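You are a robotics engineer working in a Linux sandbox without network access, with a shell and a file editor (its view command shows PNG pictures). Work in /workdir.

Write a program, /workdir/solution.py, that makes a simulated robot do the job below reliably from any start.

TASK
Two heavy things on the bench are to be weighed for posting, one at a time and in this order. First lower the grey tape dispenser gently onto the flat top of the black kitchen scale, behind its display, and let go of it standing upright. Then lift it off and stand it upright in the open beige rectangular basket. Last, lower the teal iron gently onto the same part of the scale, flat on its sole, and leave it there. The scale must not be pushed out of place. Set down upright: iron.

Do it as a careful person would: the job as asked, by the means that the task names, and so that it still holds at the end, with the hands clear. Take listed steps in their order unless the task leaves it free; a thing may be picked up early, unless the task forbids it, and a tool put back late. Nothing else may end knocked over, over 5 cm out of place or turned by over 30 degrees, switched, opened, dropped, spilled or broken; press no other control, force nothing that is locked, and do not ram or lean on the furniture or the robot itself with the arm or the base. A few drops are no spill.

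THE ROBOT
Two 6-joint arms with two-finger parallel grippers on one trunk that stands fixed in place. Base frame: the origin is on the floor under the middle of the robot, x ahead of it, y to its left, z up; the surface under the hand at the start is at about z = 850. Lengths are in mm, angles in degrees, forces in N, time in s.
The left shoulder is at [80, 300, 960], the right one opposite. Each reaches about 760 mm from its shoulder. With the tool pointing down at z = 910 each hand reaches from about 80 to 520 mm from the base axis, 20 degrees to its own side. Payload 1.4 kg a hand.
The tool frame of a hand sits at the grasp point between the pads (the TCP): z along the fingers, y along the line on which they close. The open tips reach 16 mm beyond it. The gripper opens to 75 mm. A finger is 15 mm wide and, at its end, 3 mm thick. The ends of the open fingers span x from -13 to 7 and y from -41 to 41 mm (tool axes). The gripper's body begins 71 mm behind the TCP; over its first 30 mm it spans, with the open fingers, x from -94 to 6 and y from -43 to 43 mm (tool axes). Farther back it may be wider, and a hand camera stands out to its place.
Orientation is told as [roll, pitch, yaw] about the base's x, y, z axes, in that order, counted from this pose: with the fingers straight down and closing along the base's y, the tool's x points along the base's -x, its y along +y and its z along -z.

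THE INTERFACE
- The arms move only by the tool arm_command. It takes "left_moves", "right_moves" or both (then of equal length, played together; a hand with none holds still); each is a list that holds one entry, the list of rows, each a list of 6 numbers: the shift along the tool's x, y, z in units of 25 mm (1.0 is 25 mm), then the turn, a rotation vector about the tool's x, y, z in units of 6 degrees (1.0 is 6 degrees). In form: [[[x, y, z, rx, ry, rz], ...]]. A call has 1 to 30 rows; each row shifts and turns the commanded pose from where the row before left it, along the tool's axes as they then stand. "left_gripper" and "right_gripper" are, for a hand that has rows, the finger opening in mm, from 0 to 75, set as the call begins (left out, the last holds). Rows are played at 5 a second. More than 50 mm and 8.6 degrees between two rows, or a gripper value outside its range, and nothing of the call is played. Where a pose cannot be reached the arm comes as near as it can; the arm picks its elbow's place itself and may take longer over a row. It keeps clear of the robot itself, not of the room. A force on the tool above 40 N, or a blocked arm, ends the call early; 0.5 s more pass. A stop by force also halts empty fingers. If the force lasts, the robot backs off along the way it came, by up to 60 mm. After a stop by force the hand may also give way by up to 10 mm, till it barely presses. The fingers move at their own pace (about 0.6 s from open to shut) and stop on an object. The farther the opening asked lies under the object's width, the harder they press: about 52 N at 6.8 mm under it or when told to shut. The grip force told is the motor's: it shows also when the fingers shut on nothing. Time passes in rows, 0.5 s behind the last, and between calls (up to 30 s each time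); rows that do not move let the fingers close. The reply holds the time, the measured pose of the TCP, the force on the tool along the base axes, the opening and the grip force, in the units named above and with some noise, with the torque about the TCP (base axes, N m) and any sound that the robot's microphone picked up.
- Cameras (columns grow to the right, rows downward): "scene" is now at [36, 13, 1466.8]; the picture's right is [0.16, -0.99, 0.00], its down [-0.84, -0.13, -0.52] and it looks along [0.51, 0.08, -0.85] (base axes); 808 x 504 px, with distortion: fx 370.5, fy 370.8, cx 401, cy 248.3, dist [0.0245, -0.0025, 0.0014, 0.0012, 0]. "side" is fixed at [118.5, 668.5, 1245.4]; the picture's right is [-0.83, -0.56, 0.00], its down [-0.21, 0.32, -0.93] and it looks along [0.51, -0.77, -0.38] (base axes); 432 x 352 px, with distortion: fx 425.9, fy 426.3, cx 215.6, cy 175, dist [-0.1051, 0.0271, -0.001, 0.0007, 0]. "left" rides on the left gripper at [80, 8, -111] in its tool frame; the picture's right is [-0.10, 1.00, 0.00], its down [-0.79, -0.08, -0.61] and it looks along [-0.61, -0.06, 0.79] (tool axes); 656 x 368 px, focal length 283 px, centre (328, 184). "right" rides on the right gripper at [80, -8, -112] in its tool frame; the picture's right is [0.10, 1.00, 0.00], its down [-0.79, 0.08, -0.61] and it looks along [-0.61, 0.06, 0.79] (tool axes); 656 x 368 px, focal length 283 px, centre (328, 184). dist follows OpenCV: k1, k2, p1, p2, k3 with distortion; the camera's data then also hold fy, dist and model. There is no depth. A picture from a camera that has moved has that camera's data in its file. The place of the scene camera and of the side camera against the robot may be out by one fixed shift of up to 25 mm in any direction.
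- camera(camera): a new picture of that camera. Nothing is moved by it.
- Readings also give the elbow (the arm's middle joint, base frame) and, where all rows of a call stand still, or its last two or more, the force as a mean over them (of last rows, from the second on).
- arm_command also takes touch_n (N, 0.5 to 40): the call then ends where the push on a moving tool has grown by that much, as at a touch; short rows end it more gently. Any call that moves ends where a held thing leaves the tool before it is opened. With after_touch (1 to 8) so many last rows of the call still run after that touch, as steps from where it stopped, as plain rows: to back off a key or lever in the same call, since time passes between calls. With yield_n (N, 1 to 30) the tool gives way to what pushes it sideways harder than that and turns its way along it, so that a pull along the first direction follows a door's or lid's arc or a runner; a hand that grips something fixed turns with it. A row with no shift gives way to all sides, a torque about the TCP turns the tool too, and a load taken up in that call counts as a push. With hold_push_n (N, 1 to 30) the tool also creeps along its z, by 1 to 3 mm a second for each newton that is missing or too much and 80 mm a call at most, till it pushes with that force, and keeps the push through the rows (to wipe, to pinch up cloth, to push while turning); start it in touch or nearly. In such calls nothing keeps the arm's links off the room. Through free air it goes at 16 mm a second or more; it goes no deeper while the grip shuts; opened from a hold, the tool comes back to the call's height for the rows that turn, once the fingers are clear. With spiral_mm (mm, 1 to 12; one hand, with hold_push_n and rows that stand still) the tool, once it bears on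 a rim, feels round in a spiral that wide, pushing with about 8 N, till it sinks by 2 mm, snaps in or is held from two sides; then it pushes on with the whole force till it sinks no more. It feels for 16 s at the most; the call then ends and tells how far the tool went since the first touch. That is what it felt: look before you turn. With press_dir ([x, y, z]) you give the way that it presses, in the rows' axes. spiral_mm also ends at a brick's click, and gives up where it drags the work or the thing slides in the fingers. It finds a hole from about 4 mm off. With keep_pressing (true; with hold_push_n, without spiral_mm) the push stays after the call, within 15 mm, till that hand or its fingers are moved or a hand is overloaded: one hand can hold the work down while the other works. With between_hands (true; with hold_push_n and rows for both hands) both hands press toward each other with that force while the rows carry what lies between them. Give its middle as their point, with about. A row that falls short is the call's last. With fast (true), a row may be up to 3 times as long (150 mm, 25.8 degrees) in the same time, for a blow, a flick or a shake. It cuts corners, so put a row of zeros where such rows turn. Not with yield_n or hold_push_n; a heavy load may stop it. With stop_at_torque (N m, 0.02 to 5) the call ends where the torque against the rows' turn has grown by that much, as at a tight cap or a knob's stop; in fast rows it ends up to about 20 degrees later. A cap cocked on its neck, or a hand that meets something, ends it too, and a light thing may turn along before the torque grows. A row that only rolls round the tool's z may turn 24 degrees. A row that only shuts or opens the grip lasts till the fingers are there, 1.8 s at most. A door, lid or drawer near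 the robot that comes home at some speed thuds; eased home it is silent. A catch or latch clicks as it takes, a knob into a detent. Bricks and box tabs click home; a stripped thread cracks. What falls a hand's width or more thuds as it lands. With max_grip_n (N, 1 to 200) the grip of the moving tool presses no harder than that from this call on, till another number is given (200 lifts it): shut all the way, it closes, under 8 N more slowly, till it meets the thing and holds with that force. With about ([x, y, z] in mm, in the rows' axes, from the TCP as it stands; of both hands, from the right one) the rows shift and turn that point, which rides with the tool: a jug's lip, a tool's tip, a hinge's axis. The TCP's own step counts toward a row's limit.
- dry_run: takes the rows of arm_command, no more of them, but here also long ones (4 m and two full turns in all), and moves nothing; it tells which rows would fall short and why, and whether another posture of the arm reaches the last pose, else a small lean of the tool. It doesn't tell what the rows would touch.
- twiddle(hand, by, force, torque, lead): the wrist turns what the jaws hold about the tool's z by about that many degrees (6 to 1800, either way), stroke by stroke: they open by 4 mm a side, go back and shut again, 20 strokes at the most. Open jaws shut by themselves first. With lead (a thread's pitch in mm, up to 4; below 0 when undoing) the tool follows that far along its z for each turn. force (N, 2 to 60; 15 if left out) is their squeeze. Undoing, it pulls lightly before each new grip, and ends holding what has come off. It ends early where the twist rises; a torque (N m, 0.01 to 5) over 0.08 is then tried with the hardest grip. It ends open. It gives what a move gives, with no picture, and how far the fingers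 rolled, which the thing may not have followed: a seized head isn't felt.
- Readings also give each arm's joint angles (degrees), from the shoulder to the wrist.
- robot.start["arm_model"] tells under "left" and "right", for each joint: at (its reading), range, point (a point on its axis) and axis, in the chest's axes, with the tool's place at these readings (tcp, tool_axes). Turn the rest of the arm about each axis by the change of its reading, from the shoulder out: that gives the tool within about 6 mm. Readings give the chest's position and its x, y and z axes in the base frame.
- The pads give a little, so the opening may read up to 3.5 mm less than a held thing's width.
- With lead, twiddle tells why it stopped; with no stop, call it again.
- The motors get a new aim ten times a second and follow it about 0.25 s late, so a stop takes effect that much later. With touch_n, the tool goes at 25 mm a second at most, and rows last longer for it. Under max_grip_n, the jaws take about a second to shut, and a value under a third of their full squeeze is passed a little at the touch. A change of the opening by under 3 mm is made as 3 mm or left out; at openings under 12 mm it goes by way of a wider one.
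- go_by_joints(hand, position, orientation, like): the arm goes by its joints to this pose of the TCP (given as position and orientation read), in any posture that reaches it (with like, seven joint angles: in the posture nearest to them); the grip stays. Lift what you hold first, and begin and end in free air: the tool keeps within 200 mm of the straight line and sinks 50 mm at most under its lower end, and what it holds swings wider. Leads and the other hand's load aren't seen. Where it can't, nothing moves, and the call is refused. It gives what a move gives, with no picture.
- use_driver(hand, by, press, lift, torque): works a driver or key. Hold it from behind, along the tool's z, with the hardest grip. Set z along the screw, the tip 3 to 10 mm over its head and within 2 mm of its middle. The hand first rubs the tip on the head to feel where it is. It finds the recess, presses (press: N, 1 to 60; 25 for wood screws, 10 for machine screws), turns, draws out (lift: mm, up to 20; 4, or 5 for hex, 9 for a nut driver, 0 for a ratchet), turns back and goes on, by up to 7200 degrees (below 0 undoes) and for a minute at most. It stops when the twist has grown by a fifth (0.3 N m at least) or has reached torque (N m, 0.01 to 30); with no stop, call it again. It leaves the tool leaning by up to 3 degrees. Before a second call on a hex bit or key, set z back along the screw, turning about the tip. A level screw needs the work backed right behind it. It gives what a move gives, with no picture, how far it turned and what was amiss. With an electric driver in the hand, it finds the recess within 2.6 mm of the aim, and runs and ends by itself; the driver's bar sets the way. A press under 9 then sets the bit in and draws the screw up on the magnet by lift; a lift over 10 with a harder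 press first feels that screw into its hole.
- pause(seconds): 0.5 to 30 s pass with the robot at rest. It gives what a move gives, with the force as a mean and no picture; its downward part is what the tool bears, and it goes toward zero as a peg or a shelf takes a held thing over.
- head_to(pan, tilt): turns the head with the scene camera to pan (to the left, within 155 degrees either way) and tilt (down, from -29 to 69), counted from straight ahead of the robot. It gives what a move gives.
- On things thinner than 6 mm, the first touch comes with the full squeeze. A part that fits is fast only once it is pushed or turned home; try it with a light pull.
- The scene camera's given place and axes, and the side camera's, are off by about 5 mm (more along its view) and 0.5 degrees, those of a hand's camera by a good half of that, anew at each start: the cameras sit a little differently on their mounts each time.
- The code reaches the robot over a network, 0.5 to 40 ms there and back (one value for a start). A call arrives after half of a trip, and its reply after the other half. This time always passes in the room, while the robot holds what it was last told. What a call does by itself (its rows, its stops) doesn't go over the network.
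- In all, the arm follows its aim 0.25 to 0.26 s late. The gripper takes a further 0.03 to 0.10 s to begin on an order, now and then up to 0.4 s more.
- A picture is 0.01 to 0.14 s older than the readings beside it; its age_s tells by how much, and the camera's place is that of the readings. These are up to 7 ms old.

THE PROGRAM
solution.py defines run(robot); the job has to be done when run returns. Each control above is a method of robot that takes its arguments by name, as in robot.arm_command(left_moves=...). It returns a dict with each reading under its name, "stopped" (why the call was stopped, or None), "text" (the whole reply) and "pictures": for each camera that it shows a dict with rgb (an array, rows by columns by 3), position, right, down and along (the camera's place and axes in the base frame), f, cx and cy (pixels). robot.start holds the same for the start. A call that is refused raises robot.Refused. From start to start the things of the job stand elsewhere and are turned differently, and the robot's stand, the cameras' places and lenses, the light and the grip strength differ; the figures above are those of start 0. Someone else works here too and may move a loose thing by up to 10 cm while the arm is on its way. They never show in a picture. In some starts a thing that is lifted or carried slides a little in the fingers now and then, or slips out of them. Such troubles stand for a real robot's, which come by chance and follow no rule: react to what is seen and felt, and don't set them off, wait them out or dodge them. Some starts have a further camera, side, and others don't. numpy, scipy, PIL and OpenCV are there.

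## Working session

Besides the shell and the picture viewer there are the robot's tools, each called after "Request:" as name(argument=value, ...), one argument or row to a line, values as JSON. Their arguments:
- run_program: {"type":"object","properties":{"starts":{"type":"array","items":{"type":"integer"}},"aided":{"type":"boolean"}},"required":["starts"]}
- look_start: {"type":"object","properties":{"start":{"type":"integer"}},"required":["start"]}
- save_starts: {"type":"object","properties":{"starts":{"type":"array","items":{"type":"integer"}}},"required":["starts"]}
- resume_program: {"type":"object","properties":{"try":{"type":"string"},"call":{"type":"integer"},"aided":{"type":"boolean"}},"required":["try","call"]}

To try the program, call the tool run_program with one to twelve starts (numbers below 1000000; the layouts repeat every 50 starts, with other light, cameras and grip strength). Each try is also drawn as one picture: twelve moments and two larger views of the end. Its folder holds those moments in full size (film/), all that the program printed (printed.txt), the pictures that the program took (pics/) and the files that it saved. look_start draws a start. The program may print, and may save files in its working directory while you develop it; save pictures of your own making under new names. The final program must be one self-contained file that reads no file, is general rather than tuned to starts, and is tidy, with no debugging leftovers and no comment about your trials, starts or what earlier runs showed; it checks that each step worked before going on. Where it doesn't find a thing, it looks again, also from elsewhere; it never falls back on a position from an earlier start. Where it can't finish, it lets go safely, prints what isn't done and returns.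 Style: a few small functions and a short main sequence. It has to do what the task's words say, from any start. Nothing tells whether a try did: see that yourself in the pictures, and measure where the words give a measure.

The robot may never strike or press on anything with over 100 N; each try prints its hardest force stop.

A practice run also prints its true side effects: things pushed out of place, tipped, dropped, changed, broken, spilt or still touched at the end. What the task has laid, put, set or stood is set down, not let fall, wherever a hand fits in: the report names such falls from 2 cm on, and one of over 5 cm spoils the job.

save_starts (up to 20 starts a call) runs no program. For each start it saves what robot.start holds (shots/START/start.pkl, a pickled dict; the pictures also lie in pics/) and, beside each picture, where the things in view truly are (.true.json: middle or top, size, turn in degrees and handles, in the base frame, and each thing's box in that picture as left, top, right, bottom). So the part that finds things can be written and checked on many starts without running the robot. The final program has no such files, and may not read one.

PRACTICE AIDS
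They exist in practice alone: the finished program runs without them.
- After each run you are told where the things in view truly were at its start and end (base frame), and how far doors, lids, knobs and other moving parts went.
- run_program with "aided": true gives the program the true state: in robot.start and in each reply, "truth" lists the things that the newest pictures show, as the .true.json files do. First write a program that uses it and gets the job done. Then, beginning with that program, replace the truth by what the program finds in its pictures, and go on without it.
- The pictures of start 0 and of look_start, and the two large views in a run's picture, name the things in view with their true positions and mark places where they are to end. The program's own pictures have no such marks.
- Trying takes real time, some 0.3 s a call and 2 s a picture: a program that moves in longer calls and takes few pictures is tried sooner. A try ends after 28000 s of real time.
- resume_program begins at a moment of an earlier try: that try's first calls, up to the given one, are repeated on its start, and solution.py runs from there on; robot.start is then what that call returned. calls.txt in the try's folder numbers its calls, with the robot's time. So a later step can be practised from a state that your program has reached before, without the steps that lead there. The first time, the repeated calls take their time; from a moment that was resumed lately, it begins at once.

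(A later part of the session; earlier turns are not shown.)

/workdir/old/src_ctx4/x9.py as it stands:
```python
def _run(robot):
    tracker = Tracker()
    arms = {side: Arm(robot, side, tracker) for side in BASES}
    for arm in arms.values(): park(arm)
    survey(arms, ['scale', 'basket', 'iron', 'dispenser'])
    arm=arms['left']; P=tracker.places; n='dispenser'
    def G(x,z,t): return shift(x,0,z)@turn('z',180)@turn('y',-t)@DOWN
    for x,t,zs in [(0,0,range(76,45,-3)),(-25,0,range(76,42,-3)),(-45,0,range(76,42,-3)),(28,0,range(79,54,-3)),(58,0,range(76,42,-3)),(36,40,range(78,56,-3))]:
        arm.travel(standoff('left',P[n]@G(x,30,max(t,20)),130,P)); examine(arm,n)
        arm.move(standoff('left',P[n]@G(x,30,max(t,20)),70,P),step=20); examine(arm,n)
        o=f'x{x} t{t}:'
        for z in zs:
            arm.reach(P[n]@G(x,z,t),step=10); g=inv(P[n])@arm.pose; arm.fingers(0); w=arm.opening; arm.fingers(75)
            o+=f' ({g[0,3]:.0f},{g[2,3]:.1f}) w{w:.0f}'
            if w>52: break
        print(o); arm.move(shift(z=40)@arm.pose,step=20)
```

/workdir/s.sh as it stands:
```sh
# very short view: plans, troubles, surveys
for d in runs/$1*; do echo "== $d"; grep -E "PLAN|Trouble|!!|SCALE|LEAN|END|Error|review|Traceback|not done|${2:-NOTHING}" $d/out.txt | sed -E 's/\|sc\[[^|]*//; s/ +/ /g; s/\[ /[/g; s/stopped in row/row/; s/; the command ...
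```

```bash
cd /workdir/src; cat job.py wrap.py
```

```text
from arm import *
# ---------------------------------------------------------------- the job

PARKING = {side: standing(250, 520 * sign, 1080, 50 * sign) @ turn('y', -20) @ DOWN for side, sign in (('left', 1), ('right', -1))}
HEAD_POSES = ((-5, 50), (15, 42), (-28, 55))
STEPS = (('dispenser', ['scale', 'basket']), ('dispenser', ['basket']), ('iron', ['scale']))


def report(trouble):
    print(f'Trouble: {trouble}.')


def park(arm):
    """Rise straight out from between the things, and go aside."""
    height = arm.pose[2, 3]
    if height < 1050:
        arm.move(*(lifted(arm.side, arm.pose, z - height, range(0, 41, 5)) for z in (max(height, 1000), 1050)), step=20)
    arm.travel(PARKING[arm.side])
    arm.go_by_joints(PARKING[arm.side])


def examine(arm, name):
    """Look with the empty hand; the things around the named one show how the hand truly stands."""
    view, tracker = arm.look(), arm.tracker
    tracker.observe_fingers(view, arm.opening)
    seen = {other: tracker.observe(view, other) for other in without(tracker.places, name)}
    before, score = tracker.places[name], 1
    if name in FOOTPRINTS and not stands_on('basket', name, tracker.places):
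        score = tracker.review(view, name, tracker.rivals(name, before), spread(3, 1.5))
        print('      review', tracker.reviewed) if tracker.reviewed[3] or score < .7 else 0  # DEBUG
    moved = gap(tracker.places[name], before)[0] > 20 or score < 0
    matched = tracker.observe(view, name) or (stands_on('basket', name, tracker.places) and seen.get('basket'))
    note('examine ' + name, tracker, arm, view)  # DEBUG
    if moved or not matched:
        raise Trouble(f'the {name} is not where it was')


def check_hold(arm, name):
    """Look at how the thing sits in the hand; returns how well each of the other things was seen at its place."""
    if not arm.holding:
        raise Trouble(f'the {name} is not in the hand')
    view, tracker = arm.look(), arm.tracker
    before = arm.grip  # DEBUG
    if name == 'dispenser':
        arm.grip = tracker.observe_held(view, name, arm.grip)
    debug = tracker.debug  # DEBUG
    tracker.put(name, arm.pose @ inv(arm.grip), 0)
    seen = {other: tracker.observe(view, other) for other in without(tracker.places, name)}
    tracker.put(name, arm.pose @ inv(arm.grip), 0)
    tracker.debug = debug  # DEBUG
    note('held ' + name, tracker, arm, view, before, seen=seen)  # DEBUG
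    return seen


def take(arm, name, grip):
    """Close in on a thing, looking twice, and grip it; returns where it stood."""
    places = arm.tracker.places
    arm.travel(standoff(arm.side, places[name] @ grip, 130, places))
    examine(arm, name)
    arm.move(standoff(arm.side, places[name] @ grip, 60, places), step=20)
    examine(arm, name)
    origin = places[name]
    arm.reach(origin @ grip @ shift(z=-25), origin @ grip, step=10)
    arm.grip = inv(origin) @ arm.pose
    arm.fingers(0)
    check_hold(arm, name)
    return origin


def lift(arm, name, T):
    """Take up the weight of the held thing and raise the tool to T."""
    weight, centre = WEIGHTS[name]
    arm.bear(weight * np.r_[1, apply(inv(arm.grip), [centre])[0]], 4)
    arm.move(T, step=12)
    check_hold(arm, name)


def carry(arm, head, name, support, spot):
    """Lift the held thing, take it over a spot of the support, and make sure that the support is still there."""
    places = arm.tracker.places

    def way():
        return carry_way(arm.side, name, arm.grip, places[name], place_of(support, places) @ spot, without(places, name))
    lift(arm, name, way()[0])
    poses = way()
    if support == 'basket':
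        poses[-1] = basket_entry(arm.side, arm.grip, places[support] @ spot)[0]
    arm.move(*poses, step=25)
    note('over', arm.tracker, arm, goal=poses[-1])  # DEBUG
    if not check_hold(arm, name).get(support, True) and arm.tracker.observe(head.look(), support) == 0:
        raise Trouble(f'the {support} is not where it was')


def enter_basket(arm, name, spot):
    """Bring the held thing down past the rim; if it comes down on the rim, lift it, look and try again."""
    for _ in range(3):
        way = basket_entry(arm.side, arm.grip, arm.tracker.places['basket'] @ spot)
        arm.reach(way[0], step=8)
        note('above', arm.tracker, arm, goal=way[0])  # DEBUG
        arm.move(*way[1:], step=7)
        note('in', arm.tracker, arm, goal=way[-1])  # DEBUG
        if arm.pose[2, 3] < way[-1][2, 3] + 8:
            return
        arm.move(way[0], step=8)
        check_hold(arm, name)
    raise Trouble(f'the {name} does not go into the basket')


def lower(arm, T):
    """Lower the tool through the pose T till something stops it, and hand the weight over."""
    for depth in range(6, 120, 8):
        arm.move(shift(z=-depth) @ T, step=4)
        if arm.pose[2, 3] > T[2, 3] - depth + 3:
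            break
    note('touch', arm.tracker, arm, goal=T)  # DEBUG
    arm.bear(NO_LOAD, 10)
    note('borne', arm.tracker, arm, goal=T)  # DEBUG


def deliver(arm, head, name, support, spot):
    """Stand the held thing on a spot of the support (or of the bench)."""
    if support == 'basket' and stands_on(support, name, arm.tracker.places):
        lift(arm, name, shift(z=15) @ arm.pose)
    else:
        carry(arm, head, name, support, spot)
        if support == 'basket':
            enter_basket(arm, name, spot)
    T = drawn_in(arm.side, place_of(support, arm.tracker.places) @ spot @ arm.grip)
    arm.reach(shift(z=10) @ T, step=10)
    note('near', arm.tracker, arm, goal=shift(z=10) @ T)  # DEBUG
    lower(arm, T)
    if not arm.holding:
        raise Trouble(f'the {name} is not in the hand')


def let_go(arm, name):
    """Open the hand, draw it back and park it."""
    tracker = arm.tracker
    arm.relax()
    if arm.grip is not None:
        left = arm.pose @ inv(arm.grip)
        left = resting(name, left, tracker.places)
        tracker.put(name, left, rest_doubt(left))
    note('relaxed', tracker, arm, goal=arm.pose)  # DEBUG
    arm.grip = None
    arm.fingers(75)
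    T = arm.pose
    arm.move(shift(z=6) @ T @ shift(z=-20), shift(z=15) @ standoff(arm.side, T, 60, tracker.places), standoff(arm.side, T, 130, tracker.places), step=15)
    park(arm)


def put_back(arm, head, name, support, spot):
    """After a mishap, return the held thing to its old spot, or set it down where it is if that is inside the basket."""
    check_hold(arm, name)
    if in_basket(shift(z=-25) @ arm.tracker.places[name], arm.tracker.places):
        lower(arm, arm.pose)
    else:
        deliver(arm, head, name, support, spot)


def move_thing(arm, head, name, grip, support, spot):
    """Take a thing to a spot of the support, or back if that fails; returns whether it was the hand that set it down."""
    places = arm.tracker.places
    spot = inv(place_of(support, places)) @ spot
    try:
        origin = take(arm, name, grip)
        source = support_at(origin, places)
        origin = inv(place_of(source, places)) @ origin
        try:
            deliver(arm, head, name, support, spot)
        except Trouble as trouble:
            report(trouble)
            put_back(arm, head, name, source, origin)
    except Trouble as trouble:
        report(trouble)
        if arm.holding:
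            lower(arm, arm.pose)
    finally:
        set_down = arm.holding
        let_go(arm, name)
    return set_down


def plan_leg(arms, name, supports):
    """The arm, the grip, the support and the spot for the next move; a thing that stands awkwardly is first turned on the bench."""
    places = arms['left'].tracker.places

    def route(side, *supports):
        return best_route(side, name, places, [(support, *SPOTS[support](name, places)) for support in supports])
    risk, grip, spot, side = min(((*route(side, *supports), side) for side in arms), key=lambda plan: plan[0])
    arm = arms[side]
    if risk > 1.2 and name == 'dispenser' and not support_at(places[name], places):
        detour = min(((*route(side, None, *supports), side) for side in arms), key=lambda plan: plan[0])
        if detour[0] < risk - .3:
            print('PLAN turn', round(risk, 2), round(detour[0], 2), detour[1][:3, 3], round(180 - lean_of(detour[1])))  # DEBUG
            return arms[detour[3]], detour[1], None, detour[2]
    if supports[0] == 'basket':
        for back in (200, 130):
            arm.travel(standoff(side, shift(z=20) @ spot @ grip, back, places))
            examine(arm, 'basket')
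        risk, grip, spot = route(side, *supports)
    local = inv(places[supports[0]]) @ spot  # DEBUG
    print('PLAN', side, name, supports, round(risk, 2), grip[:3, 3], round(180 - lean_of(grip)), 'spot', local[:2, 3], round(yaw_of(local)))  # DEBUG
    return arm, grip, supports[0], spot


def stands_well(name, support, places):
    local = inv(places[support]) @ places[name]
    return stands_on(support, name, places) and (support == 'basket' or np.hypot(local[0, 3] - PAN_MIDDLE, local[1, 3]) < 25)


def bring(arms, head, name, supports):
    """Stand a thing on the first of the supports, so that it can go on to the others."""
    for _ in range(10):
        try:
            arm, grip, support, spot = plan_leg(arms, name, supports)
            set_down = move_thing(arm, head, name, grip, support, spot)
        except Trouble as trouble:
            report(trouble)
            set_down = False
            for arm in arms.values():
                park(arm)
        head.survey(['scale', 'basket', name])
        if set_down and stands_well(name, supports[0], head.tracker.places):
            return
    raise Trouble(f'the {name} could not be stood on the {supports[0]}')


class Head:
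    """The scene camera."""

    def __init__(self, robot, tracker, arms):
        self.robot, self.tracker, self.arms = robot, tracker, arms

    def look(self):
        """A picture with the arms masked."""
        view = View(self.robot.camera(camera='scene')['pictures']['scene'])
        view.camera = 'scene'
        self.tracker.correct(view)
        view.hide([part for arm in self.arms.values() for part in arm.parts()], np.eye(4), 5)
        view.robot_mask = view.hidden.copy()
        return view

    def survey(self, names):
        """Find the things anew, turning the head for those that are not found."""
        for pan, tilt in HEAD_POSES:
            self.robot.head_to(pan=pan, tilt=tilt)
            view = self.look()
            names = [name for name in names if not self.tracker.find(view, name)]
            note('survey', self.tracker, pose=view.pose)  # DEBUG
            if not names:
                return
        raise Trouble(f'the {names[0]} was not found')


def run(robot):
    tracker = Tracker()
    arms = {side: Arm(robot, side, tracker) for side in BASES}
    head = Head(robot, tracker, arms)
    for arm in arms.values():
        park(arm)
    head.survey(['scale', 'basket', 'iron', 'dispenser'])
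    for name, supports in STEPS:
        bring(arms, head, name, supports)


# ---- development wrapper
import sys, pickle, traceback
np.set_printoptions(precision=1, suppress=True, linewidth=220)
_NM = {'scale': 'kitchen scale', 'iron': 'iron', 'dispenser': 'tape dispenser', 'basket': 'scrap basket'}
class _Spy:
    def __init__(s, robot):
        s.robot = robot; s.start = robot.start; s.Refused = robot.Refused; s.log = []; s.truth = {}; s.t = 0; s.keep(robot.start)
    def keep(s, r):
        s.log.append(r); s.t = r.get('t', s.t); s.truth.update({t['name']: t for t in r.get('truth', []) if 'centre' in t})
        odd = [(k, v) for k, v in r.items() if 'sound' in k or 'hear' in k or 'reach' in k or 'micro' in k]
        if r.get('stopped') or odd: print('   !!', s.t, r.get('stopped'), odd)
        return r
    def __getattr__(s, name):
        def call(**kw):
            r = getattr(s.robot, name)(**kw); r['call'] = (name, kw); return s.keep(r)
        return call
def _true(name):
    t = _spy.truth.get(_NM[name])
    return t and standing(t['centre'][0], t['centre'][1], t['foot_top_z'][0], t['yaw'] + 90 * (name == 'scale'))
def note(label, tracker, arm=None, view=None, grip=None, goal=None, seen=None, pose=None):
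    o = f'{len(_spy.log) - 1:3d} {_spy.t:5.1f} {label:18s}'
    _spy.log[-1].setdefault('notes', []).append((label, {k: v.copy() for k, v in tracker.places.items()}, view.pose if view else pose, arm and arm.pose))
    if view is not None: d = tracker.debug; o += f' m{d[1]:.2f} n{d[2]:3d} x{d[4]:4.1f} d{d[3][:3]}'
    if grip is not None:
        g = inv(tracker.places[label.split()[1]]) @ arm.pose; o += f' w{arm.opening:.0f} grip{g[:3, 3]} rot{np.degrees(rotvec(g @ inv(grip)))}'
    if seen is not None: o += ' seen ' + ' '.join(f'{k[:2]}{v:.1f}' for k, v in seen.items() if v is not None)
    if goal is not None: e = offset(arm.pose, goal); o += f' off{e[:3]} {np.degrees(e[3:])}'
    for n in (tracker.places if view is not None or arm is None else []):
        T = _true(n)
        if T is not None and (n in label or arm is None or n == 'scale'):
            o += f' |{n[:2]}{(tracker.places[n] - T)[:3, 3].round().astype(int)}{wrap(yaw_of(tracker.places[n]) - yaw_of(T), 180):.0f}'
            if arm is None and _spy.truth[_NM[n]]['tilt'] + lean_of(tracker.places[n]) > 2: o += f' LEAN{lean_of(tracker.places[n]):.0f}/{_spy.truth[_NM[n]]["tilt"]}'
            if n in label: o += f' z{T[2, 3]:.0f} t{_spy.truth[_NM[n]]["tilt"]}'
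    S = _true('scale')
    if S is not None:
        _spy.scale0 = getattr(_spy, 'scale0') if 'scale0' in vars(_spy) else S
        d = gap(S, _spy.scale0)
        if d[0] > 1.5 or d[1] > 1.5: o += f' SCALE{d[0]:.0f}/{d[1]:.0f}'; _spy.scale0 = S
    print(o)
_run = run
def run(robot):
    global _spy
    sys.stdout = open('out.txt', 'w', buffering=1); _spy = _Spy(robot)
    try: _run(_spy)
    except Exception: traceback.print_exc(file=sys.stdout)
    finally: print('END', _spy.t); pickle.dump(_spy.log, open('log.pkl', 'wb'))
```

Request:
run_program(
  starts=[12,16,1,15],
  aided=true,
)

```text
start 12: the program ran to its end; ended at 366 s after 157 calls; force stops 0; side effects: none; picture: runs/029_start12/film.png
truly, at the start (base frame, mm): tape dispenser middle [446.0, 57.0, 886.0], turned -32.0 degrees; kitchen scale pan top [478.0, -150.0, 868.0], turned -90.0 degrees; scrap basket top [712.0, -31.0, 856.0], turned -62.0 degrees; iron middle [613.0, -395.0, 926.0], turned 92.0 degrees; felt square middle [442.0, 288.0, 851.0], its own corners [[350.0, 398.0, 851.0], [331.0, 202.0, 851.0], [528.0, 182.0, 852.0], [548.0, 378.0, 851.0]], 100% lying open; kitchen scale tare button middle [374.0, -205.0, 869.0], slid to -0.0 (shut 0.0, open 2.0); kitchen scale middle [460.0, -150.0, 859.0], turned -90.0 degrees; tailors chalk drawer middle [536.0, -103.0, 688.0], slid to 0.0 (shut 0.0, open 382.0); linen square middle [715.0, 286.0, 851.0], its own corners [[606.0, 383.0, 852.0], [615.0, 188.0, 851.0], [812.0, 196.0, 853.0], [803.0, 390.0, 853.0]], 100% lying open; drum carder crank middle [546.0, 570.0, 996.0], turned to 0.0 degrees (shut 0.0, open 360.0); drum carder drum middle [650.0, 570.0, 960.0], turned to 0.0 degrees (shut 0.0, open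 360.0); scrap basket middle [712.0, -31.0, 885.0], turned -62.0 degrees; big beads drawer middle [536.0, -103.0, 510.0], slid to 0.0 (shut 0.0, open 382.0)
truly, at the end (base frame, mm): tape dispenser middle [690.0, -28.0, 892.0], turned 136.0 degrees; kitchen scale pan top [478.0, -150.0, 868.0], turned -90.0 degrees; iron middle [483.0, -149.0, 944.0], turned 98.0 degrees; drum carder crank middle [546.0, 570.0, 996.0], turned to 0.0 degrees (shut 0.0, open 360.0); foil board middle [170.0, -800.0, 852.0], turned -180.0 degrees; felt square middle [442.0, 288.0, 851.0], its own corners [[350.0, 398.0, 851.0], [331.0, 202.0, 851.0], [528.0, 182.0, 852.0], [548.0, 378.0, 851.0]], 100% lying open; kitchen scale tare button middle [374.0, -205.0, 869.0], slid to -0.0 (shut 0.0, open 2.0); wool feed board middle [470.0, 770.0, 862.0], turned -90.0 degrees; drum carder drum middle [650.0, 570.0, 960.0], turned to 0.0 degrees (shut 0.0, open 360.0)
truly, parts that move: kitchen scale tare button slides from 0 (shut) to 2 (open) mm: -0 at the start, -0 to -0 on the way, -0 at the end; tailors chalk drawer slides from 0 (shut) to 382 (open) mm: 0 at the start, 0 to 0 on the way, 0 at the end; drum carder crank turns from 0 (shut) to 360 (open) degrees: 0 at the start, 0 to 0 on the way, 0 at the end; drum carder drum turns from 0 (shut) to 360 (open) degrees: 0 at the start, 0 to 0 on the way, 0 at the end; big beads drawer slides from 0 (shut) to 382 (open) mm: 0 at the start, 0 to 0 on the way, 0 at the end; iron heat dial turns from 0 (shut) to 270 (open) degrees: 0 at the start, 0 to 0 on the way, 0 at the end; drum carder licker turns from 0 (shut) to 360 (open) degrees: -0 at the start, -0 to -0 on the way, -0 at the end; embossing mill crank turns from 0 (shut)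 to 1080 (open) degrees: 0 at the start, 0 to 0 on the way, 0 at the end

start 16: the program ran to its end; ended at 395 s after 184 calls; force stops 0; side effects: none; picture: runs/029_start16/film.png
truly, at the start (base frame, mm): tape dispenser middle [437.0, 134.0, 886.0], turned -150.0 degrees; kitchen scale pan top [528.0, -100.0, 868.0], turned -90.0 degrees; scrap basket top [810.0, 94.0, 856.0], turned -141.0 degrees; iron middle [634.0, -438.0, 926.0], turned 37.0 degrees; felt square middle [492.0, 338.0, 851.0], its own corners [[400.0, 448.0, 851.0], [381.0, 252.0, 851.0], [578.0, 232.0, 852.0], [598.0, 428.0, 851.0]], 100% lying open; kitchen scale tare button middle [424.0, -155.0, 869.0], slid to -0.0 (shut 0.0, open 2.0); kitchen scale middle [510.0, -100.0, 859.0], turned -90.0 degrees; iron heat dial middle [646.0, -429.0, 929.0], turned to 0.0 degrees (shut 0.0, open 270.0); tailors chalk drawer middle [586.0, -53.0, 688.0], slid to 0.0 (shut 0.0, open 382.0); linen square middle [765.0, 336.0, 851.0], its own corners [[656.0, 433.0, 852.0], [665.0, 238.0, 851.0], [862.0, 246.0, 853.0], [853.0, 440.0, 853.0]], 100% lying open; drum carder crank middle [596.0, 620.0, 996.0], turned to 0.0 degrees (shut 0.0, open 360.0); drum carder drum middle [700.0, 620.0, 960.0], turned to 0.0 degrees (shut 0.0, open 360.0)
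truly, at the end (base frame, mm): tape dispenser middle [763.0, 92.0, 892.0], turned 172.0 degrees; kitchen scale pan top [528.0, -100.0, 868.0], turned -90.0 degrees; iron middle [533.0, -92.0, 944.0], turned 90.0 degrees; foil board middle [220.0, -750.0, 852.0], turned -180.0 degrees; embossing mill crank middle [100.0, -833.0, 1001.0], turned to 0.0 degrees (shut 0.0, open 1080.0); drum carder crank middle [596.0, 620.0, 996.0], turned to 0.0 degrees (shut 0.0, open 360.0); felt square middle [492.0, 338.0, 851.0], its own corners [[400.0, 448.0, 851.0], [381.0, 252.0, 851.0], [578.0, 232.0, 852.0], [598.0, 428.0, 851.0]], 100% lying open
truly, parts that move: kitchen scale tare button slides from 0 (shut) to 2 (open) mm: -0 at the start, -0 to -0 on the way, -0 at the end; iron heat dial turns from 0 (shut) to 270 (open) degrees: 0 at the start, 0 to 0 on the way, 0 at the end; tailors chalk drawer slides from 0 (shut) to 382 (open) mm: 0 at the start, 0 to 0 on the way, 0 at the end; drum carder crank turns from 0 (shut) to 360 (open) degrees: 0 at the start, 0 to 0 on the way, 0 at the end; drum carder drum turns from 0 (shut) to 360 (open) degrees: 0 at the start, 0 to 0 on the way, 0 at the end; embossing mill crank turns from 0 (shut) to 1080 (open) degrees: 0 at the start, 0 to 0 on the way, 0 at the end; big beads drawer slides from 0 (shut) to 382 (open) mm: 0 at the start, 0 to 0 on the way, 0 at the end

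start 1: the program ran to its end; ended at 282 s after 121 calls; force stops 0; side effects: none; picture: runs/029_start1/film.png
truly, at the start (base frame, mm): tape dispenser middle [400.0, 183.0, 886.0], turned -159.0 degrees; kitchen scale pan top [528.0, -50.0, 868.0], turned -90.0 degrees; scrap basket top [794.0, 89.0, 856.0], turned 15.0 degrees; iron middle [475.0, -314.0, 926.0], turned 153.0 degrees; felt square middle [492.0, 388.0, 851.0], its own corners [[400.0, 498.0, 851.0], [381.0, 302.0, 851.0], [578.0, 282.0, 852.0], [598.0, 478.0, 851.0]], 100% lying open; iron heat dial middle [462.0, -307.0, 929.0], turned to 0.0 degrees (shut 0.0, open 270.0); kitchen scale tare button middle [424.0, -105.0, 869.0], slid to -0.0 (shut 0.0, open 2.0); foil board middle [220.0, -700.0, 852.0], turned -180.0 degrees; kitchen scale middle [510.0, -50.0, 859.0], turned -90.0 degrees; linen square middle [765.0, 386.0, 851.0], its own corners [[656.0, 483.0, 852.0], [665.0, 288.0, 851.0], [862.0, 296.0, 853.0], [853.0, 490.0, 853.0]], 100% lying open; tailors chalk drawer middle [586.0, -3.0, 688.0], slid to 0.0 (shut 0.0, open 382.0); drum carder crank middle [596.0, 670.0, 996.0], turned to 0.0 degrees (shut 0.0, open 360.0); scrap basket middle [794.0, 89.0, 885.0], turned 15.0 degrees
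truly, at the end (base frame, mm): tape dispenser middle [765.0, 94.0, 892.0], turned 164.0 degrees; kitchen scale pan top [528.0, -50.0, 868.0], turned -90.0 degrees; iron middle [523.0, -49.0, 944.0], turned -99.0 degrees; foil board middle [220.0, -700.0, 852.0], turned -180.0 degrees; embossing mill crank middle [100.0, -783.0, 1001.0], turned to 0.0 degrees (shut 0.0, open 1080.0); felt square middle [492.0, 388.0, 851.0], its own corners [[400.0, 498.0, 851.0], [381.0, 302.0, 851.0], [578.0, 282.0, 852.0], [598.0, 478.0, 851.0]], 100% lying open; drum carder crank middle [596.0, 670.0, 996.0], turned to 0.0 degrees (shut 0.0, open 360.0); embossing mill bed middle [200.0, -900.0, 885.0], slid to 0.0 (shut 0.0, open 200.0); embossing mill pattern roll middle [100.0, -900.0, 916.0], turned to 0.0 degrees (shut 0.0, open 360.0)
truly, parts that move: iron heat dial turns from 0 (shut) to 270 (open) degrees: 0 at the start, 0 to 0 on the way, 0 at the end; kitchen scale tare button slides from 0 (shut) to 2 (open) mm: -0 at the start, -0 to -0 on the way, -0 at the end; tailors chalk drawer slides from 0 (shut) to 382 (open) mm: 0 at the start, 0 to 0 on the way, 0 at the end; drum carder crank turns from 0 (shut) to 360 (open) degrees: 0 at the start, 0 to 0 on the way, 0 at the end; embossing mill bed slides from 0 (shut) to 200 (open) mm: 0 at the start, 0 to 0 on the way, 0 at the end; big beads drawer slides from 0 (shut) to 382 (open) mm: 0 at the start, 0 to 0 on the way, 0 at the end; embossing mill pattern roll turns from 0 (shut) to 360 (open) degrees: 0 at the start, 0 to 0 on the way, 0 at the end; embossing mill crank turns from 0 (shut) to 1080 (open) degrees: 0 at the start, 0 to 0 on the way, 0 at the end

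start 15: the program ran to its end; ended at 442 s after 195 calls; force stops 0; side effects: none; picture: runs/029_start15/film.png
truly, at the start (base frame, mm): tape dispenser middle [382.0, 112.0, 886.0], turned -68.0 degrees; kitchen scale pan top [478.0, -100.0, 868.0], turned -90.0 degrees; scrap basket top [735.0, 95.0, 856.0], turned 81.0 degrees; iron middle [470.0, -365.0, 926.0], turned -44.0 degrees; felt square middle [442.0, 338.0, 851.0], its own corners [[350.0, 448.0, 851.0], [331.0, 252.0, 851.0], [528.0, 232.0, 852.0], [548.0, 428.0, 851.0]], 100% lying open; kitchen scale tare button middle [374.0, -155.0, 869.0], slid to -0.0 (shut 0.0, open 2.0); iron heat dial middle [481.0, -375.0, 929.0], turned to 0.0 degrees (shut 0.0, open 270.0); kitchen scale middle [460.0, -100.0, 859.0], turned -90.0 degrees; linen square middle [715.0, 336.0, 851.0], its own corners [[606.0, 433.0, 852.0], [615.0, 238.0, 851.0], [812.0, 246.0, 853.0], [803.0, 440.0, 853.0]], 100% lying open; tailors chalk drawer middle [536.0, -53.0, 688.0], slid to 0.0 (shut 0.0, open 382.0); scrap basket middle [735.0, 95.0, 885.0], turned 81.0 degrees; drum carder drum middle [650.0, 620.0, 960.0], turned to 0.0 degrees (shut 0.0, open 360.0)
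truly, at the end (base frame, mm): tape dispenser middle [740.0, 114.0, 892.0], turned 172.0 degrees; kitchen scale pan top [478.0, -100.0, 868.0], turned -90.0 degrees; iron middle [487.0, -103.0, 944.0], turned 84.0 degrees; drum carder crank middle [546.0, 620.0, 996.0], turned to 0.0 degrees (shut 0.0, open 360.0); foil board middle [170.0, -750.0, 852.0], turned -180.0 degrees; felt square middle [442.0, 338.0, 851.0], its own corners [[350.0, 448.0, 851.0], [331.0, 252.0, 851.0], [528.0, 232.0, 852.0], [548.0, 428.0, 851.0]], 100% lying open; embossing mill crank middle [50.0, -833.0, 1001.0], turned to 0.0 degrees (shut 0.0, open 1080.0); wool feed board middle [470.0, 820.0, 862.0], turned -90.0 degrees; drum carder drum middle [650.0, 620.0, 960.0], turned to 0.0 degrees (shut 0.0, open 360.0); kitchen scale tare button middle [374.0, -155.0, 869.0], slid to -0.0 (shut 0.0, open 2.0)
truly, parts that move: kitchen scale tare button slides from 0 (shut) to 2 (open) mm: -0 at the start, -0 to -0 on the way, -0 at the end; iron heat dial turns from 0 (shut) to 270 (open) degrees: 0 at the start, 0 to 0 on the way, 0 at the end; tailors chalk drawer slides from 0 (shut) to 382 (open) mm: 0 at the start, 0 to 0 on the way, 0 at the end; drum carder drum turns from 0 (shut) to 360 (open) degrees: 0 at the start, 0 to 0 on the way, 0 at the end; embossing mill crank turns from 0 (shut) to 1080 (open) degrees: 0 at the start, 0 to 0 on the way, 0 at the end; drum carder crank turns from 0 (shut) to 360 (open) degrees: 0 at the start, 0 to 0 on the way, 0 at the end; big beads drawer slides from 0 (shut) to 382 (open) mm: 0 at the start, 0 to 0 on the way, 0 at the end
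```

```bash
cd /workdir; sh s.sh 029 'survey'
```

```text
== runs/029_start1
 8 18.8 survey |ba[14 2 0]-0 |ir[15 -3 0]0 |di[14 6 0]-0
PLAN left D ['scale', 'basket'] 1.67 [10 0 23] 40 spot [18 -0] 125
 34 85.2 survey |ba[7 2 0]-0 |ir[7 -1 0]0 |di[9 1 0]-0
PLAN left D ['basket'] 1.09 [34 0 67] 66 spot [-8 6] 150
 !! 116.6 row 4 (left hand): the arm was blocked
Trouble: row 4 (left hand): the arm was blocked
 66 155.8 survey |ba[5 1 0]0 |ir[7 0 0]-0 |di[8 0 0]-0
PLAN left D ['basket'] 1.07 [34 0 67] 66 spot [-8 6] 150
 !! 195.5 row 24 (left hand): the arm was blocked
Trouble: row 24 (left hand): the arm was blocked
 !! 199.5 row 8 (left hand): the arm was blocked
Trouble: row 8 (left hand): the arm was blocked
 96 222.6 survey |ba[17 3 0]-0 |ir[7 -1 0]-0 |di[8 2 0]1
PLAN right iron ['scale'] 0.11 [14.7 1 120.6] 41 spot [18 0] -100
 review ('iron', 0.64, 0.64, False, array([0., 0]))
 review ('iron', 0.58, 0.58, False, array([0., 0]))
121 281.6 survey |ba[12 0 0]-1 |ir[6 -2 0]0 |di[10 2 0]1
END 281.6
== runs/029_start12
 8 18.8 survey |ba[9 12 0]0 |ir[5 7 0]0 |di[3 14 0]-0
PLAN turn 9.08 0.68 [2 0 22] 10
 review ('D', 0.79, 1.57, np.True_, array([52., 2]))
Trouble: the D is not where it was.
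 17 47.2 survey |ba[8 -2 0]0 |ir[6 -6 0]0 |di[3 1 2]0
PLAN turn 130.17 0.67 [2 0 22] 10
 45 113.5 survey |ba[7 -2 0]-0 |ir[6 -6 0]0 |di[5 2 0]-1
PLAN left D ['scale', 'basket'] 0.63 [10 0 23] 40 spot [18 0] 120
 72 177.4 survey |ba[7 -1 0]1 |ir[9 -5 0]0 |di[6 -3 0]0
PLAN left D ['basket'] 0.6 [34 0 67] 66 spot [0 -0] 18
 !! 219.3 row 23 (left hand): the arm was blocked
Trouble: row 23 (left hand): the arm was blocked
102 245.8 survey |ba[6 -3 0]0 |ir[8 -2 0]1 |di[7 -2 0]1
PLAN right iron ['scale'] 0.11 [6.6 -1.9 125.4] 32 spot [18 0] 90
 !! 272.7 row 4 (right hand): the arm was blocked
Trouble: row 4 (right hand): the arm was blocked
 !! 275.6 row 4 (right hand): the arm was blocked
Trouble: row 4 (right hand): the arm was blocked
 !! 279.1 row 8 (right hand): the arm was blocked
Trouble: row 8 (right hand): the arm was blocked
131 302.7 survey |ba[5 -3 0]-0 |ir[4 -5 0]-0 |di[6 -3 0]1
PLAN right iron ['scale'] 0.15 [6.1 -1.4 126.3] 36 spot [18 0] 95
157 366.1 survey |ba[4 -4 0]0 |ir[0 -4 0]-1 |di[5 -2 0]2
END 366.1
== runs/029_start15
 8 18.9 survey |ba[14 5 0]-1 |ir[6 -13 0]-0 |di[3 0 0]0
PLAN turn 20.86 0.91 [2 0 22] 10
 review ('D', -0.83, -0.48, False, array([94., 7]))
Trouble: the D is not where it was.
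 22 59.5 survey |ba[11 -7 0]0 |ir[12 -17 0]-0 |di[9 -5 0]0
PLAN turn 105.65 0.93 [2 0 22] 10
 !! 87.7 row 8 (left hand): the held thing left the tool
Trouble: row 8 (left hand): the held thing left the tool
 55 126.2 survey |ba[12 -9 0]0 |ir[13 -21 0]-0 |di[10 -9 0]1
PLAN turn 99.24 0.93 [2 0 22] 10
 83 195.0 survey |ba[12 -9 0]-0 |ir[11 -21 0]-0 |di[12 -8 0]-0
PLAN left D ['scale', 'basket'] 0.91 [10 0 23] 40 spot [18 0] 125
 !! 220.2 row 7 (left hand): the held thing left the tool
Trouble: row 7 (left hand): the held thing left the tool
 !! 224.5 row 7 (left hand): the held thing left the tool
Trouble: row 7 (left hand): the held thing left the tool
106 238.9 survey |ba[13 -10 0]-1 |ir[10 -20 0]-0 |di[13 -8 0]-0
PLAN left D ['scale', 'basket'] 0.91 [10 0 23] 40 spot [18 0] 125
134 303.2 survey |ba[14 -10 0]-1 |ir[9 -19 0]-1 |di[10 -12 0]-1
PLAN left D ['basket'] 0.86 [34 0 67] 66 spot [16 -0] 90
167 378.2 survey |ba[15 -12 0]-1 |ir[9 -19 0]-1 |di[14 -10 0]0
PLAN right iron ['scale'] 0.09 [12.1 -1 120.8] 33 spot [18 0] 85
195 442.1 survey |ba[15 -8 0]-0 |ir[8 -5 0]-2 |di[14 -7 0]0
END 442.1
== runs/029_start16
 8 18.8 survey |ir[1 -13 0]-3 |di[3 -6 0]0
PLAN left D ['scale', 'basket'] 152.85 [10 0 23] 40 spot [18 0] 130
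 36 89.8 survey |ba[14 -2 0]1 |ir[10 -7 0]-2 |di[9 -3 0]-1
PLAN left D ['basket'] 136.41 [34 0 67] 66 spot [-16 0] 132
 !! 131.7 row 25 (left hand): the arm was blocked
Trouble: row 25 (left hand): the arm was blocked
 !! 135.8 row 8 (left hand): the arm was blocked
Trouble: row 8 (left hand): the arm was blocked
 !! 139.2 row 8 (left hand): the arm was blocked
Trouble: row 8 (left hand): the arm was blocked
 71 162.6 survey |ba[22 -2 0]0 |ir[11 -7 0]-1 |di[11 0 0]1
PLAN left D ['basket'] 3.3 [34 0 67] 66 spot [-21.3 10.6] 135
 !! 196.0 row 6 (left hand): the arm was blocked
Trouble: row 6 (left hand): the arm was blocked
101 220.0 survey |ba[17 -3 0]1 |ir[10 -7 0]-1 |di[11 -1 0]1
PLAN right iron ['scale'] 0.19 [14.4 -3 121.1] 51 spot [18 -0] 90
 review ('iron', 0.42, 0.42, False, array([0., 0]))
 !! 244.5 row 4 (right hand): the arm was blocked
Trouble: row 4 (right hand): the arm was blocked
 !! 247.4 row 4 (right hand): the arm was blocked
Trouble: row 4 (right hand): the arm was blocked
 !! 250.8 row 8 (right hand): the arm was blocked
Trouble: row 8 (right hand): the arm was blocked
128 270.9 survey |ba[14 -1 0]0 |ir[9 -7 0]-2 |di[11 -1 0]1
PLAN right iron ['scale'] 0.19 [14.4 -3 121.1] 51 spot [18 -0] 90
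 review ('iron', 0.66, 0.66, False, array([0., 0]))
 !! 295.7 row 4 (right hand): the arm was blocked
Trouble: row 4 (right hand): the arm was blocked
 !! 298.6 row 4 (right hand): the arm was blocked
Trouble: row 4 (right hand): the arm was blocked
 !! 302.1 row 8 (right hand): the arm was blocked
Trouble: row 8 (right hand): the arm was blocked
157 329.3 survey |ba[12 -1 0]0 |ir[8 -6 0]-2 |di[11 -2 0]1
PLAN right iron ['scale'] 0.19 [14.4 -3 121.1] 51 spot [18 0] 90
 review ('iron', 0.67, 0.67, False, array([0., 0]))
184 395.1 survey |ba[12 -1 0]-0 |ir[8 -3 0]-1 |di[12 -1 0]1
END 395.1
```

```bash
cd /workdir; cat lj.py; echo ----; cat lj2.py; echo ----; cat lg.py; echo; cat runs/029_start12/calls.txt | sed -n '88,125p' | cut -c1-200
```

```text
import sys; sys.path.insert(0,'src')
from dev import *
from arm import STIFFNESS
run,a,b,h=sys.argv[1],int(sys.argv[2]),int(sys.argv[3]),sys.argv[4]
log=pickle.load(open(glob.glob('runs/'+run+'*')[0]+'/log.pkl','rb'))
aim=rpose(log[0],h)
np.set_printoptions(precision=2,suppress=True,linewidth=220,floatmode='fixed',sign=' ')
for k,r in enumerate(log[1:],1):
    c=r['call']
    if h+'_moves' in c[1]:
        before=aim
        for row in c[1][h+'_moves'][0]: aim=aim@frame(np.array(row[:3])*25,np.radians(np.array(row[3:])*6))
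        last=aim
        if r['stopped']: aim=rpose(r,h)
    if c[0]=='go_by_joints' and c[1]['hand']==h: aim=rpose({h+'_position':c[1]['position'],h+'_orientation':c[1]['orientation']},h)
    if a<=k<=b:
        if 't' in r:
            q=joints_for(h,rpose(r,h))[0]; qa=joints_for(h,aim)[0]
            print(k,len(c[1].get(h+'_moves',[[]])[0]),'q',q,'aim-q',qa-q,'aim',aim[:3,3].round(),'lag',np.round(gap(aim,rpose(r,h)),1), ('was',before[:3,3].round(),last[:3,3].round(),np.round(gap(last,before),1)) if r['stopped'] else '')
        elif h in r['pictures']:
            v=View(r['pictures'][h]); M=inv(rpose(log[0],h))@View(log[0]['pictures'][h]).told; print(k,'cam q',joints_for(h,v.told@inv(M))[0])
----
# per call: joint change, the aim's last rows against the reached joints
import sys; sys.path.insert(0,'src')
from dev import *
run,a,b,h=sys.argv[1],int(sys.argv[2]),int(sys.argv[3]),sys.argv[4]
log=pickle.load(open(glob.glob('runs/'+run+'*')[0]+'/log.pkl','rb'))
aim=rpose(log[0],h); q0=None
np.set_printoptions(precision=2,suppress=True,linewidth=220,floatmode='fixed',sign=' ')
for k,r in enumerate(log[1:],1):
    c=r['call']; aims=[aim]
    if h+'_moves' in c[1]:
        for row in c[1][h+'_moves'][0]: aim=aim@frame(np.array(row[:3])*25,np.radians(np.array(row[3:])*6)); aims.append(aim)
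    if c[0]=='go_by_joints' and c[1]['hand']==h: aim=rpose({h+'_position':c[1]['position'],h+'_orientation':c[1]['orientation']},h); aims=[aim,aim]
    if 't' in r:
        q=joints_for(h,rpose(r,h))[0]
        if a<=k<=b and len(aims)>1:
            qa=[joints_for(h,x)[0][1:4] for x in aims]
            print(k,c[0][:3],len(aims)-1,'dq',(q-q0)[1:4],'aim0-q0',qa[0]-q0[1:4],'peak-q',qa[-2]-q[1:4],'last-q',qa[-1]-q[1:4],'z',r[h+'_position'][2],'STOP' if r['stopped'] else '')
        q0=q
----
import sys; sys.path.insert(0,'src')
from dev import *
run,a,b=sys.argv[1],int(sys.argv[2]),int(sys.argv[3]); name=NM[sys.argv[4]] if len(sys.argv)>4 else 'tape dispenser'; h='right' if name=='iron' else 'left'
log=pickle.load(open(glob.glob('runs/'+run+'*')[0]+'/log.pkl','rb'))
for k in range(a,b+1):
    r=log[k]; t=[t for t in r.get('truth',[]) if t['name']==name and 'centre' in t]; c=r['call']
    o=f"{k:3d} {c[0][:6]} "+(f"rows{len(c[1][h+'_moves'][0]):3d}" if h+'_moves' in c[1] else '       ')
    if 't' in r: o+=f" t{r['t']:6.1f} {r[h+'_position']} {r[h+'_orientation']} w{r[h+'_width']} g{r[h+'_gripper_force']} Fz{r[h+'_ft_force'][2]}"
    if t: t=t[0]; o+=f" | {[int(x) for x in t['centre']]} y{t['yaw']:.0f} t{t['tilt']} z{t['foot_top_z'][0]:.0f}"
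    print(o,'STOP' if r.get('stopped') else '')

88 213.0 s camera
89 219.3 s arm_command
90 220.1 s go_by_joints
91 220.1 s camera
92 222.9 s arm_command
93 225.1 s arm_command
94 227.8 s arm_command
95 229.0 s arm_command
96 230.9 s arm_command
97 235.1 s arm_command
98 237.9 s arm_command
99 244.0 s arm_command
100 244.8 s go_by_joints
101 245.8 s head_to
102 245.8 s camera
103 253.1 s arm_command
104 257.6 s arm_command
105 257.6 s camera
106 261.1 s arm_command
107 261.2 s camera
108 265.6 s arm_command
109 267.3 s arm_command
110 269.1 s arm_command
111 270.6 s arm_command
112 270.7 s camera
113 272.7 s arm_command
114 273.5 s go_by_joints
115 273.5 s camera
116 275.6 s arm_command
117 276.4 s go_by_joints
118 279.1 s arm_command
119 279.9 s go_by_joints
120 281.0 s arm_command
121 282.5 s arm_command
122 286.7 s arm_command
123 291.3 s arm_command
124 295.9 s arm_command
125 296.6 s go_by_joints
```

```bash
cd /workdir; cat src/x9.py; ls runs | tail -30
```

```text
def _run(robot):
    tracker = Tracker()
    h='left'
    r=robot.pause(seconds=.5)
    class A(Arm):
        def __init__(s): s.robot, s.side, s.tracker = robot, h, tracker; s.read(r); s.load=NO_LOAD; s.grip=np.eye(4)
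    arm=A(); arm.aim=np.array(A0); AS=np.array(AIMS)
    Q=lambda T: joints_for(h,T)[0]
    def attempt(label, aims):
        q0=arm.joints
        try:
            arm.command(aims); m=tool_at(h,arm.joints); J=jacobian(h,arm.joints); C=J@np.diag(1/STIFFNESS)@J.T; D=_true('dispenser'); t=_spy.truth['tape dispenser']
            print(label,'lag',np.round(gap(arm.aim,m),1),(arm.aim-m)[:3,3].round(),'sag',(C[:3,2]*6.1).round(),'dq',np.round(Q(arm.aim)-arm.joints,2)[1:4].tolist(),'moved',np.round(arm.joints-q0,2)[1:4].tolist(),'D',D[:3,3],t['tilt'])
        except Trouble as t:
            print(label,'STOP',str(t)[:45]); raise
    rel=Q(AS[-1])-Q(AS[-2])
    attempt('carry',list(AS[:-1])+[tool_at(h,Q(AS[-2])+2*rel)])
    def show(label,r):
        arm.read(r); m=tool_at(h,arm.joints); J=jacobian(h,arm.joints); C=J@np.diag(1/STIFFNESS)@J.T; D=_true('dispenser')
        print(label,round(r['t']-show.t,1),'STOP' if r['stopped'] else 'ok','lag',np.round(gap(arm.aim,m),1),'sag',np.linalg.norm(C[:3,2]*6.1).round(),'dq',np.round(Q(arm.aim)-arm.joints,2)[1:4].tolist(),'D',D[:3,3],r['left_width']); show.t=r['t']
        return r['stopped']
    show.t=_spy.t
    def gbj(T):
        arm.aim=T; angles = Rotation.from_matrix((T @ DOWN)[:3, :3]).as_euler('xyz', degrees=True)
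        return robot.go_by_joints(hand=h, position=T[:3, 3].tolist(), orientation=angles.tolist(), like=arm.posture)
    def rows(T,n,**o):
        R=[]; o0=arm.aim
        for i in range(1,n+1):
            step=inv(arm.aim)@blend(o0,T,i/n); R.append(np.r_[step[:3, 3] / 25, np.degrees(rotvec(step)) / 6].tolist()); arm.aim=arm.aim@step
        return robot.arm_command(left_moves=[R],**o)
    q=Q(AS[-2]); up=lambda d: tool_at(h,q-np.array([0,d,0,0,0,0]))
    for d in (0,2,6): show(f'gbj up{d}',gbj(up(d)))
    show('pause',robot.pause(seconds=1))
    for o in ({'touch_n':40},{'fast':True},{'left_gripper':0},{'stop_at_torque':5},{'max_grip_n':200},{'yield_n':30},{}):
        try: show('gbj',gbj(up(4))); show('gbj',gbj(up(6)))
        except robot.Refused as e: print('refused',e)
        show(str(o),rows(up(7),4,**o))
A0=[[-0.0674267645378282, 0.8737657581436216, 0.48165032058502594, 474.7508091209349], [0.23458179627348902, 0.4830996513401504, -0.8435556340468156, -143.44218805328882], [-0.9697551300617394, 0.05610817026710388, -0.2375433875068177, 1032.2242743018924], [0.0, 0.0, 0.0, 1.0]]
AIMS=[[[-0.06081710193273688, 0.8717122787853928, 0.48622935239172543, 473.545879704235], [0.22444106680838388, 0.48659939211970915, -0.844302812454537, -143.5706374093227], [-0.9725880359342365, 0.05778178435720413, -0.22524159863151375, 1042.0825949898096], [0.0, 0.0, 0.0, 1.0]], [[-0.05807842010104931, 0.8711753179857267, 0.4875248326506355, 473.0680419860896], [0.22540769388386978, 0.4871815957062049, -0.8437093482610636, -143.40045369625378], [-0.9725318856760018, 0.06089054226741039, -0.22466435677663482, 1042.7981376624068], [0.0, 0.0, 0.0, 1.0]], [[-0.05072235866070257, 0.8707311919803598, 0.48913641619118176, 471.99081228817397], [0.2273071540803514, 0.4869777999234738, -0.8433173068813314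, -142.7040287945642], [-0.9725012596576852, 0.06840916381706687, -0.2226240918455667, 1044.8571922254882], [0.0, 0.0, 0.0, 1.0]], [[-0.06748469726940536, 0.8653029177636017, 0.49668569150344, 481.7118991563317], [0.2397922605606716, 0.4972954749064471, -0.8337846738893511, -138.03946676733673], [-0.968475857938471, 0.06283367844845719, -0.2410527772977865, 1033.3434572720935], [0.0, 0.0, 0.0, 1.0]], [[-0.08049053551694287, 0.860917236197465, 0.5023373230313571, 491.1243310759734], [0.2472316839582666, 0.505467542744623, -0.8266674408000292, -134.1744584903451], [-0.9656074606895668, 0.05765479728371484, -0.25353137125574476, 1025.43223217125], [0.0, 0.0, 0.0, 1.0]], [[-0.08489320723034767, 0.8522826637920443, 0.5161466888062719, 503.62550358904394], [0.24520412384360815, 0.5199558368330455, -0.8182425467997453, -127.65216160115021], [-0.9657474209213462, 0.05709806251336282, -0.253123942449122, 1025.7938359887114], [0.0, 0.0, 0.0, 1.0]], [[-0.09088284457568627, 0.8381894344922123, 0.5377534569553719, 520.2988677896277], [0.24292888623888415, 0.5423352267948544, -0.8042748647123734, -118.83637457670196], [-0.9657773370671757, 0.05754106084349217, -0.25290939390311035, 1026.2493365650696], [0.0, 0.0, 0.0, 1.0]], [[-0.09806276913697305, 0.8204707173358519, 0.5632153187756681, 540.288979374449], [0.23980344071379112, 0.5687482244341332, -0.7867780926187801, -108.26481677209892], [-0.9658560985628316, 0.05790733284661613, -0.2525247268517981, 1026.8703034371001], [0.0, 0.0, 0.0, 1.0]], [[-0.10456351153289475, 0.8033451570232863, 0.5862619130927212, 558.223105641127], [0.23646173615763935, 0.5926707994082319, -0.7699527068996639, -98.1788873257059], [-0.9659980949200797, 0.05811955106531707, -0.25193213053269103, 1035.648972004036], [0.0, 0.0, 0.0, 1.0]], [[-0.10933217208307952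, 0.7909363393532176, 0.602051644992457, 568.6735726322521], [0.23370092108885734, 0.6091582024374178, -0.7578325434325389, -90.74454384200953], [-0.9661419955833686, 0.057844545929074426, -0.2514431404442039, 1060.2689501318782], [0.0, 0.0, 0.0, 1.0]], [[-0.11973780241595655, 0.7655208502448441, 0.6321714059596532, 589.990197581339], [0.22778529443510603, 0.640949236488294, -0.7330060953936076, -78.53577416940605], [-0.966321229359941, 0.056230810820042595, -0.25112024530652877, 1069.0297597435624], [0.0, 0.0, 0.0, 1.0]], [[-0.13377240871380358, 0.734445375348674, 0.6653532394870023, 615.6816706830944], [0.21770875407320875, 0.6767657658324265, -0.7032716378449636, -64.62836892332305], [-0.9668028966996305, 0.05077488381266568, -0.2504277742324364, 1069.9871745903686], [0.0, 0.0, 0.0, 1.0]], [[-0.14223224752552752, 0.7070372974471204, 0.692725232529107, 639.8083356577243], [0.21063457974920038, 0.705430807058646, -0.6767573052922757, -51.660087794224495], [-0.9671623760143448, 0.049655175674395285, -0.24926151317648335, 1071.018637602709], [0.0, 0.0, 0.0, 1.0]], [[-0.14967130666835093, 0.6808814224796673, 0.7169372277140093, 661.7584310750933], [0.20377180024094302, 0.7307805612616163, -0.6514881616028949, -39.69961708128477], [-0.9675099758590356, 0.048582505124967194, -0.24812131470115367, 1071.9384730269926], [0.0, 0.0, 0.0, 1.0]], [[-0.1386630275156157, 0.6567844482369142, 0.7412197739903676, 680.6531586487348], [0.18410643527547932, 0.75249886993524, -0.6323371499732875, -29.066069042114194], [-0.9730762484463165, 0.04878154671917074, -0.2252620150165715, 1074.565386448751], [0.0, 0.0, 0.0, 1.0]], [[-0.09579770485757459, 0.6458587528998383, 0.7574227822337287, 691.9405724411946], [0.14821700490045, 0.7616950122966517, -0.630755442069857, -23.051554958963266], [-0.9843040786273107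, 0.051838012549331576, -0.16869588392303578, 1075.8140325341365], [0.0, 0.0, 0.0, 1.0]], [[-0.025099880089132432, 0.639818731282364, 0.7681158682905419, 691.1873716242904], [0.10350252132646766, 0.7658918621280018, -0.6345840240702277, -17.037858340386748], [-0.9943124378677829, 0.06357394612829789, -0.08544664578028195, 1102.3605866909188], [0.0, 0.0, 0.0, 1.0]], [[0.002221409740779002, 0.6338302116662959, 0.7734690220802757, 693.9382843327801], [0.08201983153856796, 0.7707493758688231, -0.6318371204924589, -13.483494974997406], [-0.996628221842602, 0.06484336802537251, -0.050274497013670434, 1103.6492108076097], [0.0, 0.0, 0.0, 1.0]], [[0.019719855994264034, 0.6299751465790339, 0.7763648897086254, 695.6563027092297], [0.06833964799996599, 0.7738504591269271, -0.6296706753695, -11.186940380160443], [-0.9974672023634684, 0.0654735183243171, -0.027792060150860307, 1104.4192783152464], [0.0, 0.0, 0.0, 1.0]], [[0.029073967122520535, 0.6279085799047618, 0.7777438651109629, 696.5619326720474], [0.06105035340863436, 0.7755047419202158, -0.6283830436986168, -9.952981589993051], [-0.9977111599979414, 0.06575112577926422, -0.015787041341552534, 1104.8136853744238], [0.0, 0.0, 0.0, 1.0]], [[0.03261357914613137, 0.6271255928311781, 0.7782350835521475, 696.9024221443775], [0.05829621812491774, 0.7761300688870257, -0.6278723334578056, -9.484911375270363], [-0.9977664583496526, 0.06584532622411161, -0.011246670922065516, 1104.9598253532154], [0.0, 0.0, 0.0, 1.0]], [[0.033126255472200744, 0.6270121410692812, 0.7783048414021989, 696.9516405296047], [0.0578974955829568, 0.7762206105624453, -0.6277972951066955, -9.417064463432247], [-0.997772785359277, 0.06585847469973842, -0.010589150419740003, 1104.980851366502], [0.0, 0.0, 0.0, 1.0]], [[0.03312625547220074, 0.6270121410692809, 0.7783048414021991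, 696.9516405296047], [0.05789749558295681, 0.7762206105624455, -0.6277972951066952, -9.417064463432247], [-0.997772785359277, 0.06585847469973842, -0.010589150419739995, 1104.980851366502], [0.0, 0.0, 0.0, 1.0]], [[0.02274320072471383, 0.6261211686629892, 0.7793940139447337, 698.7485580127977], [0.06660666552824786, 0.7769145574615023, -0.626072937054145, -11.256787763433625], [-0.9975200744486306, 0.06615173887726868, -0.024034319534992472, 1096.2669697672352], [0.0, 0.0, 0.0, 1.0]]]
014_start7
015_start3
016_start16
016_start55
016_start62
016_start68
017_start10
018_start8
019_start19
020_start0
020_start3
020_start58
021_start8
022_start8
023_start3
024_start3
025_start11
025_start12
025_start3
025_start7
026_start12
027_start1
027_start12
027_start15
027_start16
028_start12
029_start1
029_start12
029_start15
029_start16
```

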